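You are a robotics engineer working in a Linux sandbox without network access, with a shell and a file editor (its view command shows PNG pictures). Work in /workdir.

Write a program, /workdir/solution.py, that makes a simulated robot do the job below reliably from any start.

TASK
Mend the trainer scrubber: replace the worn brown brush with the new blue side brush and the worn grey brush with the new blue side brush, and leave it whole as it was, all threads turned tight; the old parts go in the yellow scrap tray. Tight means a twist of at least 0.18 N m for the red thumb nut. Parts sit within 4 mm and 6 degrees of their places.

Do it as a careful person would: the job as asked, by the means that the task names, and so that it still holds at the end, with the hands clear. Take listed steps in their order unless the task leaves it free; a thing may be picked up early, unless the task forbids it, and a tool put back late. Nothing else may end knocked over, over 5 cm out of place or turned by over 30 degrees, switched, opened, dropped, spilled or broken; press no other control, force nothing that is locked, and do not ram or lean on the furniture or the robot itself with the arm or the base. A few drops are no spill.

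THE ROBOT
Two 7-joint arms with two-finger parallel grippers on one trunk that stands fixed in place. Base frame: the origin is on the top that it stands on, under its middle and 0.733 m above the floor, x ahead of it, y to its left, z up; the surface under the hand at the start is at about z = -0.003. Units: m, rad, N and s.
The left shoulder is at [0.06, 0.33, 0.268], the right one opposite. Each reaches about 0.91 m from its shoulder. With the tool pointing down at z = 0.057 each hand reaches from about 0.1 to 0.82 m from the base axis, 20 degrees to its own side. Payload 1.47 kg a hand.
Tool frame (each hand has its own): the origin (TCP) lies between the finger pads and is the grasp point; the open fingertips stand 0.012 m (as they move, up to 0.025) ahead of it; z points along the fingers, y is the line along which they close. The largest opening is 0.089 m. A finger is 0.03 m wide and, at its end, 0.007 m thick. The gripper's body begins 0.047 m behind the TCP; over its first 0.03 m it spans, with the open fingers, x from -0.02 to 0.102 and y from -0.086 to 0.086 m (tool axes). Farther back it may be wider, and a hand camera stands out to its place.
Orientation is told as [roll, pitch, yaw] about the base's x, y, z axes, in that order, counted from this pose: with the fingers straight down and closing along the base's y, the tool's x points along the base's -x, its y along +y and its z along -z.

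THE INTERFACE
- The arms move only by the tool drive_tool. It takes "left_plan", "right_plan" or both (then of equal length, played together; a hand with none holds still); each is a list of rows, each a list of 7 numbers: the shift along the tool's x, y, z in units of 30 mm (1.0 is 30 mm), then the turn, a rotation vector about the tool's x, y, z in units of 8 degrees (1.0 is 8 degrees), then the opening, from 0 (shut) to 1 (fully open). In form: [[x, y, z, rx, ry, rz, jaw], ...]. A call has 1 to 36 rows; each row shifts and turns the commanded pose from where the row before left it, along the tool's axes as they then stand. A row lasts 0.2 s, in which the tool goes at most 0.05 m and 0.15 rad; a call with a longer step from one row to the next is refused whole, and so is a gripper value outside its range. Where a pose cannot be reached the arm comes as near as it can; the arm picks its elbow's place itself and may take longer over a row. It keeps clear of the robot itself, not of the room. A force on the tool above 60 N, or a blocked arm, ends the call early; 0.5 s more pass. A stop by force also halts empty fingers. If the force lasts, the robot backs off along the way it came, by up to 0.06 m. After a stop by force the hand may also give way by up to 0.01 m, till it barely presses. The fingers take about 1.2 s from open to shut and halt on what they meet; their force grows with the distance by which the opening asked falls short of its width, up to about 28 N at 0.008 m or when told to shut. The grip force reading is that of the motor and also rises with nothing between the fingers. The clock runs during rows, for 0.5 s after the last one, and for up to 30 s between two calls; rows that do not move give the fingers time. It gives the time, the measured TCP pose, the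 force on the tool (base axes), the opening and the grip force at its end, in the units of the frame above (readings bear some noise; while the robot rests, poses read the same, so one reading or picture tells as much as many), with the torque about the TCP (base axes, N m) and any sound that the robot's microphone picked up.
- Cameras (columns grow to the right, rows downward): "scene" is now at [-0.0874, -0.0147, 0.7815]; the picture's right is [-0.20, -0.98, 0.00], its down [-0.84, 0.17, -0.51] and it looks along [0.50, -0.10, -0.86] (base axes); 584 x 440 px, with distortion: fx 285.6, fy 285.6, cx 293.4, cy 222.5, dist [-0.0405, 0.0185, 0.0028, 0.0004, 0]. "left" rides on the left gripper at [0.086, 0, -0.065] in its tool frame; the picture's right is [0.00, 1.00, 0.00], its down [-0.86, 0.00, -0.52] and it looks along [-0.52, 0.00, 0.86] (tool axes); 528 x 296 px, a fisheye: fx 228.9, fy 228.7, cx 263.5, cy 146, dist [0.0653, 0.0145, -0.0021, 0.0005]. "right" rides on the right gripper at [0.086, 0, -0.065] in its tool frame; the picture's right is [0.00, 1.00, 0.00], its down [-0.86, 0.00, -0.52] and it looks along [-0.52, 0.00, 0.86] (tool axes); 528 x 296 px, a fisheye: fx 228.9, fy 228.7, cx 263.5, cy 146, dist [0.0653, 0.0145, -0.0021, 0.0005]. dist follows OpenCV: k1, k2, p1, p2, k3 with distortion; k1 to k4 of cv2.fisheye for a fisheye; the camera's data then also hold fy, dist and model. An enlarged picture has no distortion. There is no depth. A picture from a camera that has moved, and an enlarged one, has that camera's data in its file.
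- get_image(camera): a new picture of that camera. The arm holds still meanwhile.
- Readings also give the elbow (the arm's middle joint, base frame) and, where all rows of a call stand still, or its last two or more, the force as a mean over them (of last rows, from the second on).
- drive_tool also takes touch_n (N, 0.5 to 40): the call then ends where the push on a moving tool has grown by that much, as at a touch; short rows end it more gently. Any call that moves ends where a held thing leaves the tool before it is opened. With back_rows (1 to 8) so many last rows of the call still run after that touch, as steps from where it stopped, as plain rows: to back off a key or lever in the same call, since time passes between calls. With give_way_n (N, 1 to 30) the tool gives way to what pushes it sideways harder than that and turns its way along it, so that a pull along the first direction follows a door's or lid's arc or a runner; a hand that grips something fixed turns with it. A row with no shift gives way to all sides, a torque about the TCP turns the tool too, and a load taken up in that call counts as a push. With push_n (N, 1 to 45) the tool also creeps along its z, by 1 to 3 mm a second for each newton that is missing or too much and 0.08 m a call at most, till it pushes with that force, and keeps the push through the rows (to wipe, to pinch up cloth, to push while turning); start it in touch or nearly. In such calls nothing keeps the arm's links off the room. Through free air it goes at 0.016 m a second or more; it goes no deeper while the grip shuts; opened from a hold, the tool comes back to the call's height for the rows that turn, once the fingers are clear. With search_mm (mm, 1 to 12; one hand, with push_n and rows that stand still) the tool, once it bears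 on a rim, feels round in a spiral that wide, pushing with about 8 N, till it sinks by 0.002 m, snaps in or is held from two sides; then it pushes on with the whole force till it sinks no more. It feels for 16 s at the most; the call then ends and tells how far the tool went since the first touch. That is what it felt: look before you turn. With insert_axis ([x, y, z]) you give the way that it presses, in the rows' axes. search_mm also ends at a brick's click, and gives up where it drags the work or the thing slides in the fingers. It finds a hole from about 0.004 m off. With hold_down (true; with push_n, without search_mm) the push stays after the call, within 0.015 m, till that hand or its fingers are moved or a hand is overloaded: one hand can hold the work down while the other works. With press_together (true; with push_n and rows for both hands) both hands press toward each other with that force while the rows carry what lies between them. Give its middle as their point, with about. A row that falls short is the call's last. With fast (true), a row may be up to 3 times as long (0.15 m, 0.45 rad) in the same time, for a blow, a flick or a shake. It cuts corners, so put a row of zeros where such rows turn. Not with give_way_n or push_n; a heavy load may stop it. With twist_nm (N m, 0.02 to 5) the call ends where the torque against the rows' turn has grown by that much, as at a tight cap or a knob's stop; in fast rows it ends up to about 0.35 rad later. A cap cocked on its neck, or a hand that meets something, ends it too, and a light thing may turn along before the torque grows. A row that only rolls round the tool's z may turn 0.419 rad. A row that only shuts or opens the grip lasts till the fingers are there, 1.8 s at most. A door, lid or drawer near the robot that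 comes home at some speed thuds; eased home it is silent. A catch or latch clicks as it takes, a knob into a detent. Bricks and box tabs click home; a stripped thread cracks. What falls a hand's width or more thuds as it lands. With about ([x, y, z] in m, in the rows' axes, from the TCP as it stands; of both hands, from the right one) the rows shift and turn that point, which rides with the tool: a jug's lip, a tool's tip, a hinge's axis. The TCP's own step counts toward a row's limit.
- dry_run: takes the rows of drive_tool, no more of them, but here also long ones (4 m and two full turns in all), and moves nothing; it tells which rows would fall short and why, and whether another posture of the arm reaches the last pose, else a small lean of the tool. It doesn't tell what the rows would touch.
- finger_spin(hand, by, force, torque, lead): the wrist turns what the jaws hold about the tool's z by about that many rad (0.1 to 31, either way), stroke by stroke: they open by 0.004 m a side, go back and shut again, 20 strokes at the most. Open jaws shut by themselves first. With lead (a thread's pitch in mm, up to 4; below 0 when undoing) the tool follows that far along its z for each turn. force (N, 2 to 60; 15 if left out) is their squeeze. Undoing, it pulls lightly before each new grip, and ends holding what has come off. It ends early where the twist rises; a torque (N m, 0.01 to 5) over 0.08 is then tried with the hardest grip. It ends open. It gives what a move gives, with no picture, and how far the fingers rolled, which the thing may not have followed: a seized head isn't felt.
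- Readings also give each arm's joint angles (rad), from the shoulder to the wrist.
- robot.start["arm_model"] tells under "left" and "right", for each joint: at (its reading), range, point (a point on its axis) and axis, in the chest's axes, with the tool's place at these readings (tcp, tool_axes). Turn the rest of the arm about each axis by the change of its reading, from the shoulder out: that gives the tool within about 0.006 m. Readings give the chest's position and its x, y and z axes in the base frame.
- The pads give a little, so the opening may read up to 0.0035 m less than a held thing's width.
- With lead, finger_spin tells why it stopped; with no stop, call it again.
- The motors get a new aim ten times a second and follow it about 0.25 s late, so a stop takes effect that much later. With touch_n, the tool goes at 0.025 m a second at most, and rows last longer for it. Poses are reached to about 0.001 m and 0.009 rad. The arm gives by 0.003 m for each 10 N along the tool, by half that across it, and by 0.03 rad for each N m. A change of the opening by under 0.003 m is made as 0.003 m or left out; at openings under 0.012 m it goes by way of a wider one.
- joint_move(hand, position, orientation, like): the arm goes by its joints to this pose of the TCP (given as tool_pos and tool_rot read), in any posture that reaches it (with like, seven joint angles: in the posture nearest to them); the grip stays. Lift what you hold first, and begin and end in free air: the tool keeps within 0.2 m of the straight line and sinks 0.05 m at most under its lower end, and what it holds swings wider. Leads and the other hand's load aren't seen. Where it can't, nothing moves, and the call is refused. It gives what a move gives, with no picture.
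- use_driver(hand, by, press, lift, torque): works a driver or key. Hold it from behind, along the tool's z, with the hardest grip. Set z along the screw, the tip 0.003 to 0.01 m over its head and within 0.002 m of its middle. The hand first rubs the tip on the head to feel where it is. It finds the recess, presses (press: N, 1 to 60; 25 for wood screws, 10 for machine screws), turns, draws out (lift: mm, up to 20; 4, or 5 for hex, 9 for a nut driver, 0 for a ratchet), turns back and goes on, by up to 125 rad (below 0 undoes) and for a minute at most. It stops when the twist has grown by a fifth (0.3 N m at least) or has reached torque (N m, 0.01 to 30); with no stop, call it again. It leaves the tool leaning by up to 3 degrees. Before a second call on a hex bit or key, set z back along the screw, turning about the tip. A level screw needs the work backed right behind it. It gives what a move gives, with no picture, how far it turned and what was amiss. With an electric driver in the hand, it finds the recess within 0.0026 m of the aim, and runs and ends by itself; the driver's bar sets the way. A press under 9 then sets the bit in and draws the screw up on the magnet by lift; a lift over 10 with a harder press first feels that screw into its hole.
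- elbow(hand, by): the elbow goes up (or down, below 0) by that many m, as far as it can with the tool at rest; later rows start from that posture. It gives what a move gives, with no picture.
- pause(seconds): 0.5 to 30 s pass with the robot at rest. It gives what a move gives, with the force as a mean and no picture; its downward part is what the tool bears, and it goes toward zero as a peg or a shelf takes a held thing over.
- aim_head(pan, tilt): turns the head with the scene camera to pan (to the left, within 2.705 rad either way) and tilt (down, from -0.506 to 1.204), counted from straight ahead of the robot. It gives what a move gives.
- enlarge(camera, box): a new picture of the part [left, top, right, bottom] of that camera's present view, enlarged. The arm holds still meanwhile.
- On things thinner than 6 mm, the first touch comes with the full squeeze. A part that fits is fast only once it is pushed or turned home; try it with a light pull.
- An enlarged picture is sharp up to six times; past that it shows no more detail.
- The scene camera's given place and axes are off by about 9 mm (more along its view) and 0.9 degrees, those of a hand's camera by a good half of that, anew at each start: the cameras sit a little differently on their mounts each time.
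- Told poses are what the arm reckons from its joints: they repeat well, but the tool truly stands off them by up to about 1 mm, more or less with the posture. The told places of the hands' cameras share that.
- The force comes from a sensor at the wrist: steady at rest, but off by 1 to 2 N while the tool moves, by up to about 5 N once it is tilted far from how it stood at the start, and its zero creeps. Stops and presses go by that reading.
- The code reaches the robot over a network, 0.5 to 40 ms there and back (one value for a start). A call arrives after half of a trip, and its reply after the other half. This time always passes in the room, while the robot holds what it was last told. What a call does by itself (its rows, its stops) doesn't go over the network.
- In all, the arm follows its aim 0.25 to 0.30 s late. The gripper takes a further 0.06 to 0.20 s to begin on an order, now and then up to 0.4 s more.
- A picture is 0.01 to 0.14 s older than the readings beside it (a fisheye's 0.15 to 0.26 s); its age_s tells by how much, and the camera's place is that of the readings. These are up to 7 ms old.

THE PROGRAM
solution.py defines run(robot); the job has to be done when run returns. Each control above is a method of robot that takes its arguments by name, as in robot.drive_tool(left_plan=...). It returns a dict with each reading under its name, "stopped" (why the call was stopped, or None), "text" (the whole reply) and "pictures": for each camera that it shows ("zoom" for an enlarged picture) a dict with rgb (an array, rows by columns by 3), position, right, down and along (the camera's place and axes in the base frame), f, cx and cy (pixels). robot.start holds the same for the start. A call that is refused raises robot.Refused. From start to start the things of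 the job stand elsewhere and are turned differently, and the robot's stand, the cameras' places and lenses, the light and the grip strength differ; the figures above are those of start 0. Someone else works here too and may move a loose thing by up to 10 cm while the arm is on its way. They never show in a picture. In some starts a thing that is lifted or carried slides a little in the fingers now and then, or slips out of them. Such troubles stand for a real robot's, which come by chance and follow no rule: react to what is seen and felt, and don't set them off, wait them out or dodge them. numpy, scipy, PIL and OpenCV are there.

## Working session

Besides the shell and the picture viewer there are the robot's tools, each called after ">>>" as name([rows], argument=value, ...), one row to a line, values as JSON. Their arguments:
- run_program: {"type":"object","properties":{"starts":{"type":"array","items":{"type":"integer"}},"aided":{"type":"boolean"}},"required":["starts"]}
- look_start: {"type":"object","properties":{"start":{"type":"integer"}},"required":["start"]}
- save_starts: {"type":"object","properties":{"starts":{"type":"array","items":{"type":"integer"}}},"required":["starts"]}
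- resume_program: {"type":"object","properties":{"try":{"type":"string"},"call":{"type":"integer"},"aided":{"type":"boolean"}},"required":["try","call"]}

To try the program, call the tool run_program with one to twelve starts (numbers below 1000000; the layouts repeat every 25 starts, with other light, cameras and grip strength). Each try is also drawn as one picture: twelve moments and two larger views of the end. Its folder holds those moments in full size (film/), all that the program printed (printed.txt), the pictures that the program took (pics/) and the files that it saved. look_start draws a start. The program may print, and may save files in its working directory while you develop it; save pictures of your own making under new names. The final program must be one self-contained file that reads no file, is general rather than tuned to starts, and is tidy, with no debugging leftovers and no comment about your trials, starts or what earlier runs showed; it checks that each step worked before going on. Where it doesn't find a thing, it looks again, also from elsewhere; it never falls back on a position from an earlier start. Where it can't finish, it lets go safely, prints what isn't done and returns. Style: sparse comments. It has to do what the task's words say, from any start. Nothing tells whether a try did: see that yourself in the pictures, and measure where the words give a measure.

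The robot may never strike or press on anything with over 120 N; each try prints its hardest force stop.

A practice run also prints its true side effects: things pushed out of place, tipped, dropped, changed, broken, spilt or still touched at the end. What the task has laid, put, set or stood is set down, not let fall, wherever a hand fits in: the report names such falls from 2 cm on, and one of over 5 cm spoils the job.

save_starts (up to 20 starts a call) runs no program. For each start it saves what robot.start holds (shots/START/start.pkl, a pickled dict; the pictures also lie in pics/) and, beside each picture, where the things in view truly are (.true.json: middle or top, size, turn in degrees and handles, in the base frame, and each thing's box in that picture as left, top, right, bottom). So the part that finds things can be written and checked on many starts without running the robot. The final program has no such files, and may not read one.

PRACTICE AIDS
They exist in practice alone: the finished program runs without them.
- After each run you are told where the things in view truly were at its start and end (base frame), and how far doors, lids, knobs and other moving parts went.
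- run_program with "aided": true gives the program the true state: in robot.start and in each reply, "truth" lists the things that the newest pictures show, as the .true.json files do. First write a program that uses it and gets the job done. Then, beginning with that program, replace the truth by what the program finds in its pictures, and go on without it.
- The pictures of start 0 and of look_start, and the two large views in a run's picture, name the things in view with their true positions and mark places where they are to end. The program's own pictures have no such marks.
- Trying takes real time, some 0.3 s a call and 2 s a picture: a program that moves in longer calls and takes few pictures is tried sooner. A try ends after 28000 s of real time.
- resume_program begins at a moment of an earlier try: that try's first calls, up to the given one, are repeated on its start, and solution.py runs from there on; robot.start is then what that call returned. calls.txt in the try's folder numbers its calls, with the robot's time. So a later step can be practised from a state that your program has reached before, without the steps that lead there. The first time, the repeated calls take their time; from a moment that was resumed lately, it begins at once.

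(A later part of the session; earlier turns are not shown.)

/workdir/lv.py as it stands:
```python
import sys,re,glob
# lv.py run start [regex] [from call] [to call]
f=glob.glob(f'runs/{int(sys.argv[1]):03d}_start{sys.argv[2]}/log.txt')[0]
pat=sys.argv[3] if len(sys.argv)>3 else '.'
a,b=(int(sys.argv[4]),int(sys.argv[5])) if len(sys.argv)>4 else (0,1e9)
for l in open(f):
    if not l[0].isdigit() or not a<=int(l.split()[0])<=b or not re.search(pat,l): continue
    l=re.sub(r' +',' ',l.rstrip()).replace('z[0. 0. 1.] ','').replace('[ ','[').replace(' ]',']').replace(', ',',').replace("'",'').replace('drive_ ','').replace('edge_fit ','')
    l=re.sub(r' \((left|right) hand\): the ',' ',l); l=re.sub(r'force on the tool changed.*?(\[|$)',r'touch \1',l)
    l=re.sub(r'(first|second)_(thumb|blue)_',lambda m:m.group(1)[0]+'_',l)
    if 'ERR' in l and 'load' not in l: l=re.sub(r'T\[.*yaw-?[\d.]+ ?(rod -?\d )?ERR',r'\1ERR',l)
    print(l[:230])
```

>>> run_program(starts=[1016,1041,366,316,1004,1029,1054,1010], aided=true)

```text
start 1016: the program ran to its end; ended at 938 s after 600 calls; force stops 0; side effects: none; picture: runs/068_start1016/film.png
truly, at the start (base frame, m): trainer scrubber base middle [0.487, 0.014, 0.086], turned 1.0 degrees; silver tie bar middle [0.487, 0.014, 0.14], turned 1.0 degrees; blue side brush middle [0.278, -0.128, 0.05], turned -127.0 degrees; blue side brush middle [0.319, 0.034, 0.062], turned -173.0 degrees; red thumb nut middle [0.415, 0.013, 0.159], turned -49.0 degrees; red thumb nut middle [0.559, 0.016, 0.157], turned 153.0 degrees; worn brown brush middle [0.415, 0.013, 0.08], turned 1.0 degrees; worn grey brush middle [0.559, 0.016, 0.08], turned 1.0 degrees; scrap tray top [0.877, 0.03, 0.004], turned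 -20.0 degrees; scrubber leaflet middle [0.534, 0.305, 0.133], turned 0.0 degrees; scrubber work board middle [0.477, 0.024, 0.006], turned 1.0 degrees
truly, at the end (base frame, m): trainer scrubber base middle [0.488, 0.014, 0.086], turned 1.0 degrees; silver tie bar middle [0.487, 0.014, 0.14], turned 2.0 degrees; blue side brush middle [0.415, 0.012, 0.08], turned -99.0 degrees; blue side brush middle [0.56, 0.015, 0.08], turned 94.0 degrees; red thumb nut middle [0.416, 0.012, 0.156], turned 98.0 degrees; red thumb nut middle [0.56, 0.016, 0.156], turned 71.0 degrees; worn brown brush middle [0.889, -0.041, 0.054], turned -91.0 degrees; worn grey brush middle [0.824, -0.017, 0.054], turned -96.0 degrees; scrap tray top [0.877, 0.03, 0.004], turned -20.0 degrees; scrubber leaflet middle [0.534, 0.305, 0.133], turned 0.0 degrees
The scrubber is mended.

start 1041: the program ran to its end; ended at 944 s after 592 calls; force stops 0; side effects: none; picture: runs/068_start1041/film.png
truly, at the start (base frame, m): trainer scrubber base middle [0.487, 0.014, 0.086], turned 1.0 degrees; silver tie bar middle [0.487, 0.014, 0.14], turned 1.0 degrees; blue side brush middle [0.278, -0.128, 0.05], turned -127.0 degrees; blue side brush middle [0.319, 0.034, 0.062], turned -173.0 degrees; red thumb nut middle [0.415, 0.013, 0.159], turned -49.0 degrees; red thumb nut middle [0.559, 0.016, 0.157], turned 153.0 degrees; worn brown brush middle [0.415, 0.013, 0.08], turned 1.0 degrees; worn grey brush middle [0.559, 0.016, 0.08], turned 1.0 degrees; scrap tray top [0.877, 0.03, 0.004], turned -20.0 degrees; scrubber leaflet middle [0.534, 0.305, 0.133], turned 0.0 degrees; scrubber work board middle [0.477, 0.024, 0.006], turned 1.0 degrees
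truly, at the end (base frame, m): trainer scrubber base middle [0.488, 0.014, 0.086], turned 1.0 degrees; silver tie bar middle [0.487, 0.014, 0.14], turned 1.0 degrees; blue side brush middle [0.416, 0.012, 0.08], turned -89.0 degrees; blue side brush middle [0.56, 0.016, 0.08], turned 99.0 degrees; red thumb nut middle [0.416, 0.013, 0.156], turned 89.0 degrees; red thumb nut middle [0.56, 0.016, 0.156], turned 80.0 degrees; worn brown brush middle [0.859, -0.023, 0.054], turned -98.0 degrees; worn grey brush middle [0.849, 0.049, 0.054], turned -25.0 degrees; scrap tray top [0.877, 0.03, 0.004], turned -20.0 degrees; scrubber leaflet middle [0.534, 0.305, 0.133], turned 0.0 degrees
The scrubber is mended.

start 366: the program ran to its end; ended at 926 s after 588 calls; force stops 0; side effects: none; picture: runs/068_start366/film.png
truly, at the start (base frame, m): trainer scrubber base middle [0.487, 0.014, 0.086], turned 1.0 degrees; silver tie bar middle [0.487, 0.014, 0.14], turned 1.0 degrees; blue side brush middle [0.278, -0.128, 0.05], turned -127.0 degrees; blue side brush middle [0.319, 0.034, 0.062], turned -173.0 degrees; red thumb nut middle [0.415, 0.013, 0.159], turned -49.0 degrees; red thumb nut middle [0.559, 0.016, 0.157], turned 153.0 degrees; worn brown brush middle [0.415, 0.013, 0.08], turned 1.0 degrees; worn grey brush middle [0.559, 0.016, 0.08], turned 1.0 degrees; scrap tray top [0.877, 0.03, 0.004], turned -20.0 degrees; scrubber leaflet middle [0.534, 0.305, 0.133], turned 0.0 degrees; scrubber work board middle [0.477, 0.024, 0.006], turned 1.0 degrees
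truly, at the end (base frame, m): trainer scrubber base middle [0.487, 0.014, 0.086], turned 1.0 degrees; silver tie bar middle [0.488, 0.014, 0.14], turned 1.0 degrees; blue side brush middle [0.559, 0.016, 0.08], turned -89.0 degrees; blue side brush middle [0.415, 0.013, 0.08], turned -168.0 degrees; red thumb nut middle [0.415, 0.012, 0.156], turned 136.0 degrees; red thumb nut middle [0.559, 0.016, 0.156], turned 76.0 degrees; worn brown brush middle [0.857, -0.024, 0.054], turned -101.0 degrees; worn grey brush middle [0.848, 0.051, 0.054], turned -25.0 degrees; scrap tray top [0.877, 0.03, 0.004], turned -20.0 degrees; scrubber leaflet middle [0.534, 0.305, 0.133], turned 0.0 degrees
The scrubber is mended.

start 316: the program ran to its end; ended at 945 s after 597 calls; force stops 0; side effects: none; picture: runs/068_start316/film.png
truly, at the start (base frame, m): trainer scrubber base middle [0.487, 0.014, 0.086], turned 1.0 degrees; silver tie bar middle [0.487, 0.014, 0.14], turned 1.0 degrees; blue side brush middle [0.278, -0.128, 0.05], turned -127.0 degrees; blue side brush middle [0.319, 0.034, 0.062], turned -173.0 degrees; red thumb nut middle [0.415, 0.013, 0.159], turned -49.0 degrees; red thumb nut middle [0.559, 0.016, 0.157], turned 153.0 degrees; worn brown brush middle [0.415, 0.013, 0.08], turned 1.0 degrees; worn grey brush middle [0.559, 0.016, 0.08], turned 1.0 degrees; scrap tray top [0.877, 0.03, 0.004], turned -20.0 degrees; scrubber leaflet middle [0.534, 0.305, 0.133], turned 0.0 degrees; scrubber work board middle [0.477, 0.024, 0.006], turned 1.0 degrees
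truly, at the end (base frame, m): trainer scrubber base middle [0.487, 0.014, 0.086], turned 1.0 degrees; silver tie bar middle [0.487, 0.014, 0.14], turned 1.0 degrees; blue side brush middle [0.415, 0.012, 0.08], turned -91.0 degrees; blue side brush middle [0.559, 0.017, 0.08], turned 84.0 degrees; red thumb nut middle [0.415, 0.013, 0.156], turned 105.0 degrees; red thumb nut middle [0.559, 0.016, 0.156], turned 67.0 degrees; worn brown brush middle [0.852, 0.053, 0.054], turned -85.0 degrees; worn grey brush middle [0.838, -0.014, 0.054], turned -50.0 degrees; scrap tray top [0.877, 0.03, 0.004], turned -20.0 degrees; scrubber leaflet middle [0.534, 0.305, 0.133], turned 0.0 degrees
The scrubber is mended.

start 1004: the program ran to its end; ended at 1075 s after 671 calls; force stops 0; side effects: none; picture: runs/068_start1004/film.png
truly, at the start (base frame, m): trainer scrubber base middle [0.499, 0.07, 0.085], turned 7.0 degrees; silver tie bar middle [0.499, 0.07, 0.139], turned 7.0 degrees; blue side brush middle [0.287, -0.056, 0.061], turned 89.0 degrees; blue side brush middle [0.363, -0.126, 0.025], turned 179.0 degrees; red thumb nut middle [0.428, 0.062, 0.156], turned -8.0 degrees; red thumb nut middle [0.571, 0.078, 0.155], turned -166.0 degrees; worn brown brush middle [0.428, 0.062, 0.079], turned 7.0 degrees; worn grey brush middle [0.571, 0.078, 0.079], turned 7.0 degrees; scrap tray top [0.877, 0.156, 0.002], turned 4.0 degrees; scrubber leaflet middle [0.392, 0.33, 0.131], turned 13.0 degrees; scrubber work board middle [0.488, 0.079, 0.004], turned 7.0 degrees
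truly, at the end (base frame, m): trainer scrubber base middle [0.496, 0.07, 0.085], turned 5.0 degrees; silver tie bar middle [0.496, 0.07, 0.139], turned 4.0 degrees; blue side brush middle [0.424, 0.064, 0.079], turned 119.0 degrees; blue side brush middle [0.568, 0.076, 0.079], turned 89.0 degrees; red thumb nut middle [0.424, 0.064, 0.155], turned 61.0 degrees; red thumb nut middle [0.567, 0.076, 0.155], turned 141.0 degrees; worn brown brush middle [0.852, 0.208, 0.053], turned -26.0 degrees; worn grey brush middle [0.847, 0.09, 0.053], turned -7.0 degrees; scrap tray top [0.877, 0.156, 0.002], turned 4.0 degrees; scrubber leaflet middle [0.392, 0.33, 0.131], turned 13.0 degrees
The scrubber is mended.

start 1029: the program ran to its end; ended at 1013 s after 647 calls; force stops 0; side effects: none; picture: runs/068_start1029/film.png
truly, at the start (base frame, m): trainer scrubber base middle [0.499, 0.07, 0.085], turned 7.0 degrees; silver tie bar middle [0.499, 0.07, 0.139], turned 7.0 degrees; blue side brush middle [0.287, -0.056, 0.061], turned 89.0 degrees; blue side brush middle [0.363, -0.129, 0.025], turned 178.0 degrees; red thumb nut middle [0.428, 0.062, 0.156], turned -8.0 degrees; red thumb nut middle [0.571, 0.078, 0.155], turned -166.0 degrees; worn brown brush middle [0.428, 0.062, 0.079], turned 7.0 degrees; worn grey brush middle [0.571, 0.078, 0.079], turned 7.0 degrees; scrap tray top [0.877, 0.156, 0.002], turned 4.0 degrees; scrubber leaflet middle [0.392, 0.33, 0.131], turned 13.0 degrees
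truly, at the end (base frame, m): trainer scrubber base middle [0.499, 0.069, 0.085], turned 6.0 degrees; silver tie bar middle [0.5, 0.069, 0.139], turned 6.0 degrees; blue side brush middle [0.427, 0.061, 0.079], turned 108.0 degrees; blue side brush middle [0.571, 0.078, 0.079], turned 92.0 degrees; red thumb nut middle [0.427, 0.061, 0.155], turned 35.0 degrees; red thumb nut middle [0.57, 0.077, 0.155], turned 84.0 degrees; worn brown brush middle [0.857, 0.099, 0.053], turned -31.0 degrees; worn grey brush middle [0.85, 0.208, 0.053], turned -11.0 degrees; scrap tray top [0.878, 0.156, 0.002], turned 4.0 degrees; scrubber leaflet middle [0.392, 0.33, 0.131], turned 13.0 degrees
The scrubber is mended.

start 1054: the program ran to its end; ended at 1060 s after 676 calls; force stops 0; side effects: none; picture: runs/068_start1054/film.png
truly, at the start (base frame, m): trainer scrubber base middle [0.499, 0.07, 0.085], turned 7.0 degrees; silver tie bar middle [0.499, 0.07, 0.139], turned 7.0 degrees; blue side brush middle [0.287, -0.056, 0.061], turned 88.0 degrees; blue side brush middle [0.323, -0.13, 0.026], turned 177.0 degrees; red thumb nut middle [0.428, 0.062, 0.156], turned -8.0 degrees; red thumb nut middle [0.571, 0.078, 0.155], turned -166.0 degrees; worn brown brush middle [0.428, 0.062, 0.079], turned 7.0 degrees; worn grey brush middle [0.571, 0.078, 0.079], turned 7.0 degrees; scrap tray top [0.877, 0.156, 0.002], turned 4.0 degrees; scrubber leaflet middle [0.392, 0.33, 0.131], turned 13.0 degrees; scrubber work board middle [0.488, 0.079, 0.004], turned 7.0 degrees
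truly, at the end (base frame, m): trainer scrubber base middle [0.499, 0.07, 0.085], turned 7.0 degrees; silver tie bar middle [0.499, 0.07, 0.139], turned 6.0 degrees; blue side brush middle [0.427, 0.061, 0.079], turned 103.0 degrees; blue side brush middle [0.57, 0.078, 0.079], turned -133.0 degrees; red thumb nut middle [0.427, 0.061, 0.155], turned 41.0 degrees; red thumb nut middle [0.57, 0.078, 0.155], turned -178.0 degrees; worn brown brush middle [0.853, 0.207, 0.053], turned -21.0 degrees; worn grey brush middle [0.861, 0.098, 0.053], turned -16.0 degrees; scrap tray top [0.877, 0.156, 0.002], turned 4.0 degrees; scrubber leaflet middle [0.392, 0.33, 0.131], turned 13.0 degrees
The scrubber is mended.

start 1010: the program ran to its end; ended at 300 s after 198 calls; force stops 0; side effects: none; picture: runs/068_start1010/film.png
truly, at the start (base frame, m): trainer scrubber base middle [0.414, 0.026, 0.083], turned 6.0 degrees; silver tie bar middle [0.414, 0.026, 0.137], turned 6.0 degrees; blue side brush middle [0.208, -0.094, 0.059], turned -8.0 degrees; blue side brush middle [0.265, 0.016, 0.059], turned -109.0 degrees; red thumb nut middle [0.342, 0.019, 0.154], turned 67.0 degrees; red thumb nut middle [0.485, 0.034, 0.154], turned -163.0 degrees; worn brown brush middle [0.342, 0.019, 0.077], turned 6.0 degrees; worn grey brush middle [0.485, 0.034, 0.077], turned 6.0 degrees; scrubber work board middle [0.403, 0.035, 0.002], turned 6.0 degrees
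truly, at the end (base frame, m): trainer scrubber base middle [0.414, 0.026, 0.083], turned 6.0 degrees; silver tie bar middle [0.414, 0.027, 0.137], turned 6.0 degrees; blue side brush middle [0.208, -0.094, 0.059], turned -8.0 degrees; blue side brush middle [0.265, 0.016, 0.059], turned -109.0 degrees; red thumb nut middle [0.342, 0.019, 0.154], turned 67.0 degrees; red thumb nut middle [0.485, 0.034, 0.154], turned -163.0 degrees; worn brown brush middle [0.342, 0.019, 0.077], turned 6.0 degrees; worn grey brush middle [0.485, 0.034, 0.077], turned 6.0 degrees; scrap tray top [0.888, 0.097, 0.0], turned 15.0 degrees
Stopped: the scrap tray was not found. Not done: undo the first thumb nut; undo the second thumb nut; take off the tie bar; put the worn brown brush in the tray; fit the first blue brush; put the worn grey brush in the tray; fit the second blue brush; put the tie bar back; screw the first thumb nut on tight; screw the second thumb nut on tight.
```

```bash
cd /workdir; export PYTHONPATH=.:$PYTHONPATH OMP_NUM_THREADS=1; grep -c "LEANT\|hardest" runs/068*/log.txt; grep -h "!! " runs/068_start10[05]4/log.txt runs/068_start1029/log.txt | grep -v WALLGAP | cut -c1-130 | head -12; python lv.py 68 1010 'tray|!!' | cut -c1-150 | head -24; python - <<'E'
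from PIL import Image
a=Image.open('/workdir/runs/068_start1010/film.png'); b=Image.new('RGB',(1170,400)); b.paste(a.crop((0,0,640,400)),(0,0)); b.paste(a.crop((54,600,586,1000)),(640,0)); b.save('/workdir/pics/m.png')
E
```

```text
runs/068_start1004/log.txt:0
runs/068_start1010/log.txt:0
runs/068_start1016/log.txt:0
runs/068_start1029/log.txt:0
runs/068_start1041/log.txt:0
runs/068_start1054/log.txt:0
runs/068_start316/log.txt:0
runs/068_start366/log.txt:0
462 711s    !! BASE [-3.  0.  0.]
567 890s    !! pick_up the second thumb nut is not in the fingers as it should be
567 890s   !! fetch the second thumb nut is not in the fingers as it should be
567 890s  !! screw_on the second thumb nut is not in the fingers as it should be
313 475s     !! lift a part slipped out of the left hand
313 475s    !! pick_up a part slipped out of the left hand
313 475s   !! fetch a part slipped out of the left hand
313 475s  !! put_on a part slipped out of the left hand
38 46s !! WALLGAP left 0.019 [1.185 -0.171 -0.497]
95 123s > search scrap_tray (View,View,View,View)
106 139s > measure right scrap_tray
108 140s < measure_tray right = False
110 147s > measure left scrap_tray
112 148s < measure_tray left = False
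112 148s < measure = False rod 0 ERR tray [-225.8 -44.6 12.] yaw -9.1 tilt 0/0.0
113 151s > measure left scrap_tray
115 153s < measure_tray left = False
117 161s > measure right scrap_tray
119 162s < measure_tray right = False
121 170s > measure left scrap_tray
123 171s < measure_tray left = False
125 179s > measure right scrap_tray
127 180s < measure_tray right = False
127 180s < measure = False rod 0 ERR tray [-155.6 -238.4 12.] yaw -9.1 tilt 0/0.0
127 180s !! search the scrap tray was not found
129 183s > search scrap_tray (View,View,View,View)
140 198s > measure right scrap_tray
142 199s < measure_tray right = False
144 205s > measure left scrap_tray
146 206s < measure_tray left = False
146 206s < measure = False rod 0 ERR tray [-225.8 -44.6 12.] yaw -9.1 tilt 0/0.0
147 208s > measure left scrap_tray
```

View /workdir/pics/m.png

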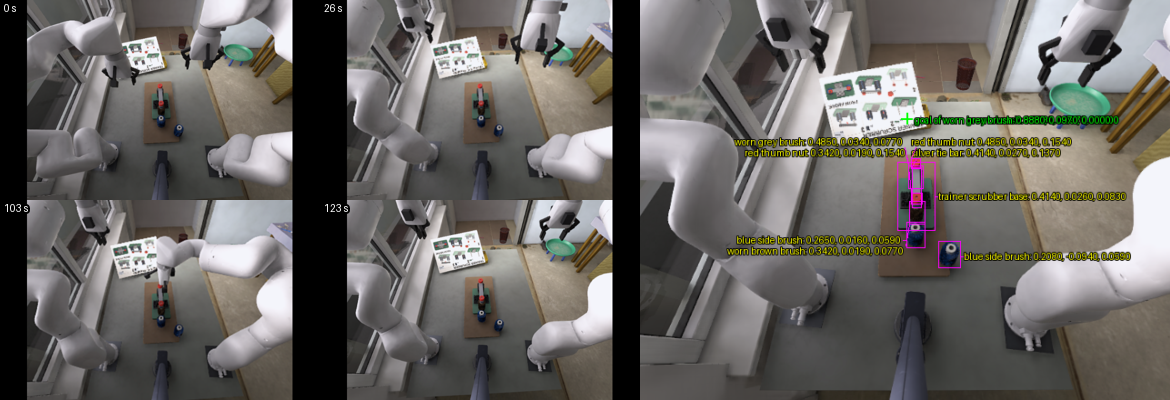

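```bash
cd /workdir; cat src/*.py > solution.py; python lint.py; cp solution.py final_j.py; awk 'length>120' solution.py | wc -l
```

```text
unused local bar_edges {'eye'}
unused def run
undefined set()
0
```

>>> run_program(starts=[321,322,323,324,325,326,327,328,329,330,331,332])

```text
start 321: the program ran to its end; ended at 1044 s after 646 calls; force stops 0; side effects: none; picture: runs/069_start321/film.png
truly, at the start (base frame, m): trainer scrubber base middle [0.471, -0.032, 0.081], turned -6.0 degrees; silver tie bar middle [0.471, -0.032, 0.135], turned -6.0 degrees; blue side brush middle [0.243, -0.095, 0.057], turned 52.0 degrees; blue side brush middle [0.355, -0.191, 0.022], turned -3.0 degrees; red thumb nut middle [0.399, -0.025, 0.152], turned 22.0 degrees; red thumb nut middle [0.543, -0.039, 0.151], turned -6.0 degrees; worn brown brush middle [0.399, -0.025, 0.075], turned -6.0 degrees; worn grey brush middle [0.543, -0.039, 0.075], turned -6.0 degrees; scrap tray top [0.848, -0.053, -0.001], turned 1.0 degrees; scrubber work board middle [0.462, -0.021, 0.001], turned -6.0 degrees; scrubber leaflet middle [0.605, 0.238, 0.127], turned -6.0 degrees
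truly, at the end (base frame, m): trainer scrubber base middle [0.466, -0.035, 0.081], turned -5.0 degrees; silver tie bar middle [0.466, -0.035, 0.135], turned -5.0 degrees; blue side brush middle [0.394, -0.029, 0.075], turned 86.0 degrees; blue side brush middle [0.538, -0.042, 0.075], turned 87.0 degrees; red thumb nut middle [0.394, -0.029, 0.151], turned 24.0 degrees; red thumb nut middle [0.538, -0.042, 0.151], turned -103.0 degrees; worn brown brush middle [0.825, 0.002, 0.049], turned 46.0 degrees; worn grey brush middle [0.827, -0.109, 0.049], turned 17.0 degrees; scrap tray top [0.848, -0.053, -0.001], turned 1.0 degrees; scrubber leaflet middle [0.605, 0.238, 0.127], turned -6.0 degrees
The scrubber is mended.

start 322: the program ran to its end; ended at 1019 s after 655 calls; force stops 0; side effects: none; picture: runs/069_start322/film.png
truly, at the start (base frame, m): trainer scrubber base middle [0.356, 0.121, 0.08], turned -95.0 degrees; silver tie bar middle [0.356, 0.121, 0.134], turned -95.0 degrees; blue side brush middle [0.336, 0.371, 0.056], turned 81.0 degrees; blue side brush middle [0.398, 0.276, 0.056], turned -78.0 degrees; red thumb nut middle [0.362, 0.193, 0.15], turned -95.0 degrees; red thumb nut middle [0.349, 0.05, 0.15], turned -95.0 degrees; worn brown brush middle [0.362, 0.193, 0.074], turned -95.0 degrees; worn grey brush middle [0.349, 0.05, 0.074], turned -95.0 degrees; scrap tray top [0.348, -0.266, -0.003], turned -89.0 degrees; scrubber leaflet middle [0.631, 0.052, 0.126], turned -90.0 degrees; scrubber work board middle [0.367, 0.13, -0.001], turned -95.0 degrees
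truly, at the end (base frame, m): trainer scrubber base middle [0.356, 0.122, 0.08], turned -95.0 degrees; silver tie bar middle [0.356, 0.121, 0.134], turned -95.0 degrees; blue side brush middle [0.363, 0.193, 0.074], turned 9.0 degrees; blue side brush middle [0.349, 0.05, 0.074], turned -157.0 degrees; red thumb nut middle [0.362, 0.193, 0.15], turned -141.0 degrees; red thumb nut middle [0.349, 0.05, 0.15], turned -177.0 degrees; worn brown brush middle [0.293, -0.265, 0.048], turned 171.0 degrees; worn grey brush middle [0.403, -0.266, 0.048], turned -137.0 degrees; scrap tray top [0.348, -0.266, -0.003], turned -89.0 degrees
The scrubber is mended.

start 323: the simulator could not run this start; take another

start 324: the program ran to its end; ended at 1042 s after 662 calls; force stops 0; side effects: none; picture: runs/069_start324/film.png
truly, at the start (base frame, m): trainer scrubber base middle [0.476, -0.027, 0.084], turned -5.0 degrees; silver tie bar middle [0.476, -0.027, 0.138], turned -5.0 degrees; blue side brush middle [0.229, -0.05, 0.06], turned 23.0 degrees; blue side brush middle [0.288, -0.154, 0.048], turned 40.0 degrees; red thumb nut middle [0.405, -0.021, 0.154], turned 93.0 degrees; red thumb nut middle [0.548, -0.033, 0.154], turned -5.0 degrees; worn brown brush middle [0.405, -0.021, 0.078], turned -5.0 degrees; worn grey brush middle [0.548, -0.033, 0.078], turned -5.0 degrees; scrap tray top [0.858, -0.03, 0.002], turned 12.0 degrees; scrubber leaflet middle [0.542, 0.275, 0.13], turned -5.0 degrees
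truly, at the end (base frame, m): trainer scrubber base middle [0.477, -0.027, 0.084], turned -5.0 degrees; silver tie bar middle [0.478, -0.027, 0.138], turned -5.0 degrees; blue side brush middle [0.549, -0.033, 0.078], turned -14.0 degrees; blue side brush middle [0.405, -0.021, 0.078], turned 68.0 degrees; red thumb nut middle [0.405, -0.021, 0.154], turned 97.0 degrees; red thumb nut middle [0.549, -0.033, 0.154], turned -87.0 degrees; worn brown brush middle [0.846, -0.088, 0.052], turned -88.0 degrees; worn grey brush middle [0.824, 0.018, 0.052], turned -87.0 degrees; scrap tray top [0.858, -0.03, 0.002], turned 12.0 degrees; scrubber leaflet middle [0.542, 0.275, 0.13], turned -5.0 degrees
The scrubber is mended.

start 325: the program ran to its end; ended at 1096 s after 671 calls; force stops 0; side effects: none; picture: runs/069_start325/film.png
truly, at the start (base frame, m): trainer scrubber base middle [0.568, -0.037, 0.083], turned 175.0 degrees; silver tie bar middle [0.568, -0.037, 0.137], turned 175.0 degrees; blue side brush middle [0.799, -0.009, 0.059], turned -159.0 degrees; blue side brush middle [0.732, -0.089, 0.059], turned 157.0 degrees; red thumb nut middle [0.639, -0.044, 0.154], turned -49.0 degrees; red thumb nut middle [0.496, -0.03, 0.154], turned 137.0 degrees; worn brown brush middle [0.639, -0.044, 0.077], turned 175.0 degrees; worn grey brush middle [0.496, -0.03, 0.077], turned 175.0 degrees; scrap tray top [0.188, -0.005, 0.001], turned -157.0 degrees; scrubber leaflet middle [0.539, -0.317, 0.129], turned 170.0 degrees; yellow scrap tray middle [0.188, -0.005, 0.017], turned -157.0 degrees; scrubber work board middle [0.577, -0.048, 0.003], turned 175.0 degrees
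truly, at the end (base frame, m): trainer scrubber base middle [0.567, -0.038, 0.083], turned 175.0 degrees; silver tie bar middle [0.567, -0.038, 0.137], turned 175.0 degrees; blue side brush middle [0.639, -0.045, 0.077], turned -91.0 degrees; blue side brush middle [0.495, -0.032, 0.077], turned 141.0 degrees; red thumb nut middle [0.639, -0.044, 0.153], turned -127.0 degrees; red thumb nut middle [0.495, -0.031, 0.153], turned 165.0 degrees; worn brown brush middle [0.168, 0.048, 0.051], turned -136.0 degrees; worn grey brush middle [0.21, -0.055, 0.051], turned -172.0 degrees; scrap tray top [0.188, -0.005, 0.001], turned -157.0 degrees; scrubber leaflet middle [0.539, -0.317, 0.129], turned 170.0 degrees
The scrubber is mended.

start 326: the program ran to its end; ended at 1000 s after 630 calls; force stops 0; side effects: none; picture: runs/069_start326/film.png
truly, at the start (base frame, m): trainer scrubber base middle [0.517, -0.011, 0.08], turned 180.0 degrees; silver tie bar middle [0.517, -0.011, 0.134], turned 180.0 degrees; blue side brush middle [0.783, 0.164, 0.02], turned -7.0 degrees; blue side brush middle [0.68, -0.046, 0.056], turned 118.0 degrees; red thumb nut middle [0.589, -0.011, 0.15], turned 5.0 degrees; red thumb nut middle [0.445, -0.011, 0.152], turned 131.0 degrees; worn brown brush middle [0.589, -0.011, 0.074], turned 180.0 degrees; worn grey brush middle [0.445, -0.011, 0.074], turned 180.0 degrees; scrap tray top [0.157, -0.019, -0.003], turned -177.0 degrees; scrubber leaflet middle [0.561, -0.281, 0.126], turned -178.0 degrees; scrubber work board middle [0.527, -0.021, -0.001], turned 180.0 degrees; yellow scrap tray middle [0.157, -0.019, 0.013], turned -177.0 degrees
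truly, at the end (base frame, m): trainer scrubber base middle [0.518, -0.01, 0.08], turned -180.0 degrees; silver tie bar middle [0.517, -0.01, 0.134], turned 180.0 degrees; blue side brush middle [0.589, -0.01, 0.074], turned 145.0 degrees; blue side brush middle [0.445, -0.01, 0.074], turned 143.0 degrees; red thumb nut middle [0.59, -0.01, 0.15], turned -111.0 degrees; red thumb nut middle [0.446, -0.01, 0.15], turned -105.0 degrees; worn brown brush middle [0.162, -0.074, 0.048], turned 133.0 degrees; worn grey brush middle [0.153, 0.034, 0.048], turned 169.0 degrees; scrap tray top [0.157, -0.02, -0.003], turned -177.0 degrees; scrubber leaflet middle [0.561, -0.281, 0.126], turned -178.0 degrees
The scrubber is mended.

start 327: the program ran to its end; ended at 1175 s after 738 calls; force stops 0; side effects: none; picture: runs/069_start327/film.png
truly, at the start (base frame, m): trainer scrubber base middle [0.474, -0.005, 0.078], turned -3.0 degrees; silver tie bar middle [0.474, -0.005, 0.132], turned -3.0 degrees; blue side brush middle [0.225, -0.047, 0.054], turned 11.0 degrees; blue side brush middle [0.315, -0.129, 0.044], turned 78.0 degrees; red thumb nut middle [0.402, -0.001, 0.148], turned -3.0 degrees; red thumb nut middle [0.546, -0.009, 0.149], turned -74.0 degrees; worn brown brush middle [0.402, -0.001, 0.072], turned -3.0 degrees; worn grey brush middle [0.546, -0.009, 0.072], turned -3.0 degrees; scrap tray top [0.825, -0.042, -0.004], turned -5.0 degrees; scrubber leaflet middle [0.582, 0.273, 0.124], turned -3.0 degrees; scrubber work board middle [0.465, 0.005, -0.002], turned -3.0 degrees
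truly, at the end (base frame, m): trainer scrubber base middle [0.475, -0.005, 0.078], turned -3.0 degrees; silver tie bar middle [0.475, -0.005, 0.132], turned -3.0 degrees; blue side brush middle [0.403, 0.0, 0.072], turned -10.0 degrees; blue side brush middle [0.547, -0.009, 0.072], turned 67.0 degrees; red thumb nut middle [0.403, -0.001, 0.148], turned -78.0 degrees; red thumb nut middle [0.547, -0.009, 0.148], turned -68.0 degrees; worn brown brush middle [0.798, -0.096, 0.046], turned -70.0 degrees; worn grey brush middle [0.831, 0.013, 0.046], turned 35.0 degrees; scrap tray top [0.825, -0.042, -0.004], turned -5.0 degrees; scrubber leaflet middle [0.582, 0.273, 0.124], turned -3.0 degrees
The scrubber is mended.

start 328: the program ran to its end; ended at 1052 s after 656 calls; force stops 0; side effects: none; picture: runs/069_start328/film.png
truly, at the start (base frame, m): trainer scrubber base middle [0.509, -0.07, 0.078], turned 173.0 degrees; silver tie bar middle [0.509, -0.07, 0.132], turned 173.0 degrees; blue side brush middle [0.708, -0.049, 0.054], turned 173.0 degrees; blue side brush middle [0.722, 0.042, 0.042], turned -32.0 degrees; red thumb nut middle [0.58, -0.079, 0.148], turned 14.0 degrees; red thumb nut middle [0.438, -0.062, 0.148], turned 173.0 degrees; worn brown brush middle [0.58, -0.079, 0.072], turned 173.0 degrees; worn grey brush middle [0.438, -0.062, 0.072], turned 173.0 degrees; scrap tray top [0.148, -0.077, -0.005], turned 161.0 degrees; scrubber leaflet middle [0.491, -0.343, 0.124], turned 170.0 degrees; scrubber work board middle [0.518, -0.081, -0.003], turned 173.0 degrees
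truly, at the end (base frame, m): trainer scrubber base middle [0.509, -0.069, 0.078], turned 172.0 degrees; silver tie bar middle [0.51, -0.069, 0.132], turned 172.0 degrees; blue side brush middle [0.438, -0.058, 0.072], turned 131.0 degrees; blue side brush middle [0.581, -0.078, 0.072], turned 27.0 degrees; red thumb nut middle [0.581, -0.079, 0.148], turned 86.0 degrees; red thumb nut middle [0.438, -0.059, 0.148], turned 105.0 degrees; worn brown brush middle [0.167, -0.026, 0.046], turned -169.0 degrees; worn grey brush middle [0.13, -0.13, 0.046], turned -109.0 degrees; scrap tray top [0.148, -0.077, -0.005], turned 161.0 degrees; scrubber leaflet middle [0.491, -0.343, 0.124], turned 170.0 degrees
The scrubber is mended.

start 329: the program ran to its end; ended at 1127 s after 716 calls; force stops 0; side effects: none; picture: runs/069_start329/film.png
truly, at the start (base frame, m): trainer scrubber base middle [0.499, 0.07, 0.085], turned 7.0 degrees; silver tie bar middle [0.499, 0.07, 0.139], turned 7.0 degrees; blue side brush middle [0.287, -0.056, 0.061], turned 88.0 degrees; blue side brush middle [0.33, -0.132, 0.026], turned 176.0 degrees; red thumb nut middle [0.428, 0.062, 0.156], turned -8.0 degrees; red thumb nut middle [0.571, 0.078, 0.155], turned -166.0 degrees; worn brown brush middle [0.428, 0.062, 0.079], turned 7.0 degrees; worn grey brush middle [0.571, 0.078, 0.079], turned 7.0 degrees; scrap tray top [0.877, 0.156, 0.002], turned 4.0 degrees; scrubber leaflet middle [0.392, 0.33, 0.131], turned 12.0 degrees
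truly, at the end (base frame, m): trainer scrubber base middle [0.499, 0.07, 0.085], turned 7.0 degrees; silver tie bar middle [0.498, 0.07, 0.139], turned 7.0 degrees; blue side brush middle [0.427, 0.061, 0.079], turned 115.0 degrees; blue side brush middle [0.571, 0.078, 0.079], turned -162.0 degrees; red thumb nut middle [0.427, 0.061, 0.155], turned 51.0 degrees; red thumb nut middle [0.57, 0.078, 0.155], turned -169.0 degrees; worn brown brush middle [0.86, 0.098, 0.053], turned -35.0 degrees; worn grey brush middle [0.853, 0.209, 0.053], turned -17.0 degrees; scrap tray top [0.877, 0.156, 0.002], turned 4.0 degrees; scrubber leaflet middle [0.392, 0.33, 0.131], turned 12.0 degrees
The scrubber is mended.

start 330: the simulator could not run this start; take another

start 331: the program ran to its end; ended at 1005 s after 612 calls; force stops 0; side effects: none; picture: runs/069_start331/film.png
truly, at the start (base frame, m): trainer scrubber base middle [0.515, -0.064, 0.081], turned 174.0 degrees; silver tie bar middle [0.515, -0.064, 0.135], turned 174.0 degrees; blue side brush middle [0.73, 0.015, 0.057], turned 48.0 degrees; blue side brush middle [0.703, -0.138, 0.057], turned 174.0 degrees; red thumb nut middle [0.587, -0.071, 0.152], turned 48.0 degrees; red thumb nut middle [0.443, -0.056, 0.152], turned -151.0 degrees; worn brown brush middle [0.587, -0.071, 0.075], turned 174.0 degrees; worn grey brush middle [0.443, -0.056, 0.075], turned 174.0 degrees; scrap tray top [0.161, -0.055, -0.002], turned 179.0 degrees; scrubber leaflet middle [0.471, -0.333, 0.127], turned 176.0 degrees; scrubber work board middle [0.524, -0.075, 0.0], turned 174.0 degrees; yellow scrap tray middle [0.161, -0.055, 0.014], turned 179.0 degrees
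truly, at the end (base frame, m): trainer scrubber base middle [0.515, -0.064, 0.081], turned 174.0 degrees; silver tie bar middle [0.516, -0.064, 0.135], turned 174.0 degrees; blue side brush middle [0.586, -0.071, 0.075], turned 34.0 degrees; blue side brush middle [0.443, -0.057, 0.075], turned -164.0 degrees; red thumb nut middle [0.586, -0.071, 0.151], turned 70.0 degrees; red thumb nut middle [0.443, -0.057, 0.151], turned -127.0 degrees; worn brown brush middle [0.163, 0.0, 0.049], turned -121.0 degrees; worn grey brush middle [0.158, -0.111, 0.049], turned 154.0 degrees; scrap tray top [0.161, -0.055, -0.002], turned 179.0 degrees; scrubber leaflet middle [0.471, -0.333, 0.127], turned 176.0 degrees
The scrubber is mended.

start 332: the program ran to its end; ended at 979 s after 610 calls; force stops 0; side effects: none; picture: runs/069_start332/film.png
truly, at the start (base frame, m): trainer scrubber base middle [0.407, 0.036, 0.077], turned 3.0 degrees; silver tie bar middle [0.407, 0.036, 0.131], turned 3.0 degrees; blue side brush middle [0.173, -0.076, 0.053], turned 63.0 degrees; blue side brush middle [0.199, 0.095, 0.053], turned 38.0 degrees; red thumb nut middle [0.335, 0.033, 0.147], turned 3.0 degrees; red thumb nut middle [0.479, 0.039, 0.147], turned 3.0 degrees; worn brown brush middle [0.335, 0.033, 0.071], turned 3.0 degrees; worn grey brush middle [0.479, 0.039, 0.071], turned 3.0 degrees; scrap tray top [0.788, 0.048, -0.006], turned 26.0 degrees; scrubber leaflet middle [0.407, 0.313, 0.123], turned 1.0 degrees; scrubber work board middle [0.397, 0.045, -0.004], turned 3.0 degrees
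truly, at the end (base frame, m): trainer scrubber base middle [0.408, 0.036, 0.077], turned 3.0 degrees; silver tie bar middle [0.408, 0.035, 0.131], turned 3.0 degrees; blue side brush middle [0.48, 0.039, 0.071], turned 119.0 degrees; blue side brush middle [0.336, 0.032, 0.071], turned 11.0 degrees; red thumb nut middle [0.336, 0.032, 0.147], turned -79.0 degrees; red thumb nut middle [0.48, 0.039, 0.147], turned -83.0 degrees; worn brown brush middle [0.765, 0.096, 0.045], turned -64.0 degrees; worn grey brush middle [0.812, -0.003, 0.045], turned -33.0 degrees; scrap tray top [0.788, 0.048, -0.006], turned 26.0 degrees; scrubber leaflet middle [0.407, 0.313, 0.123], turned 1.0 degrees
The scrubber is mended.
```

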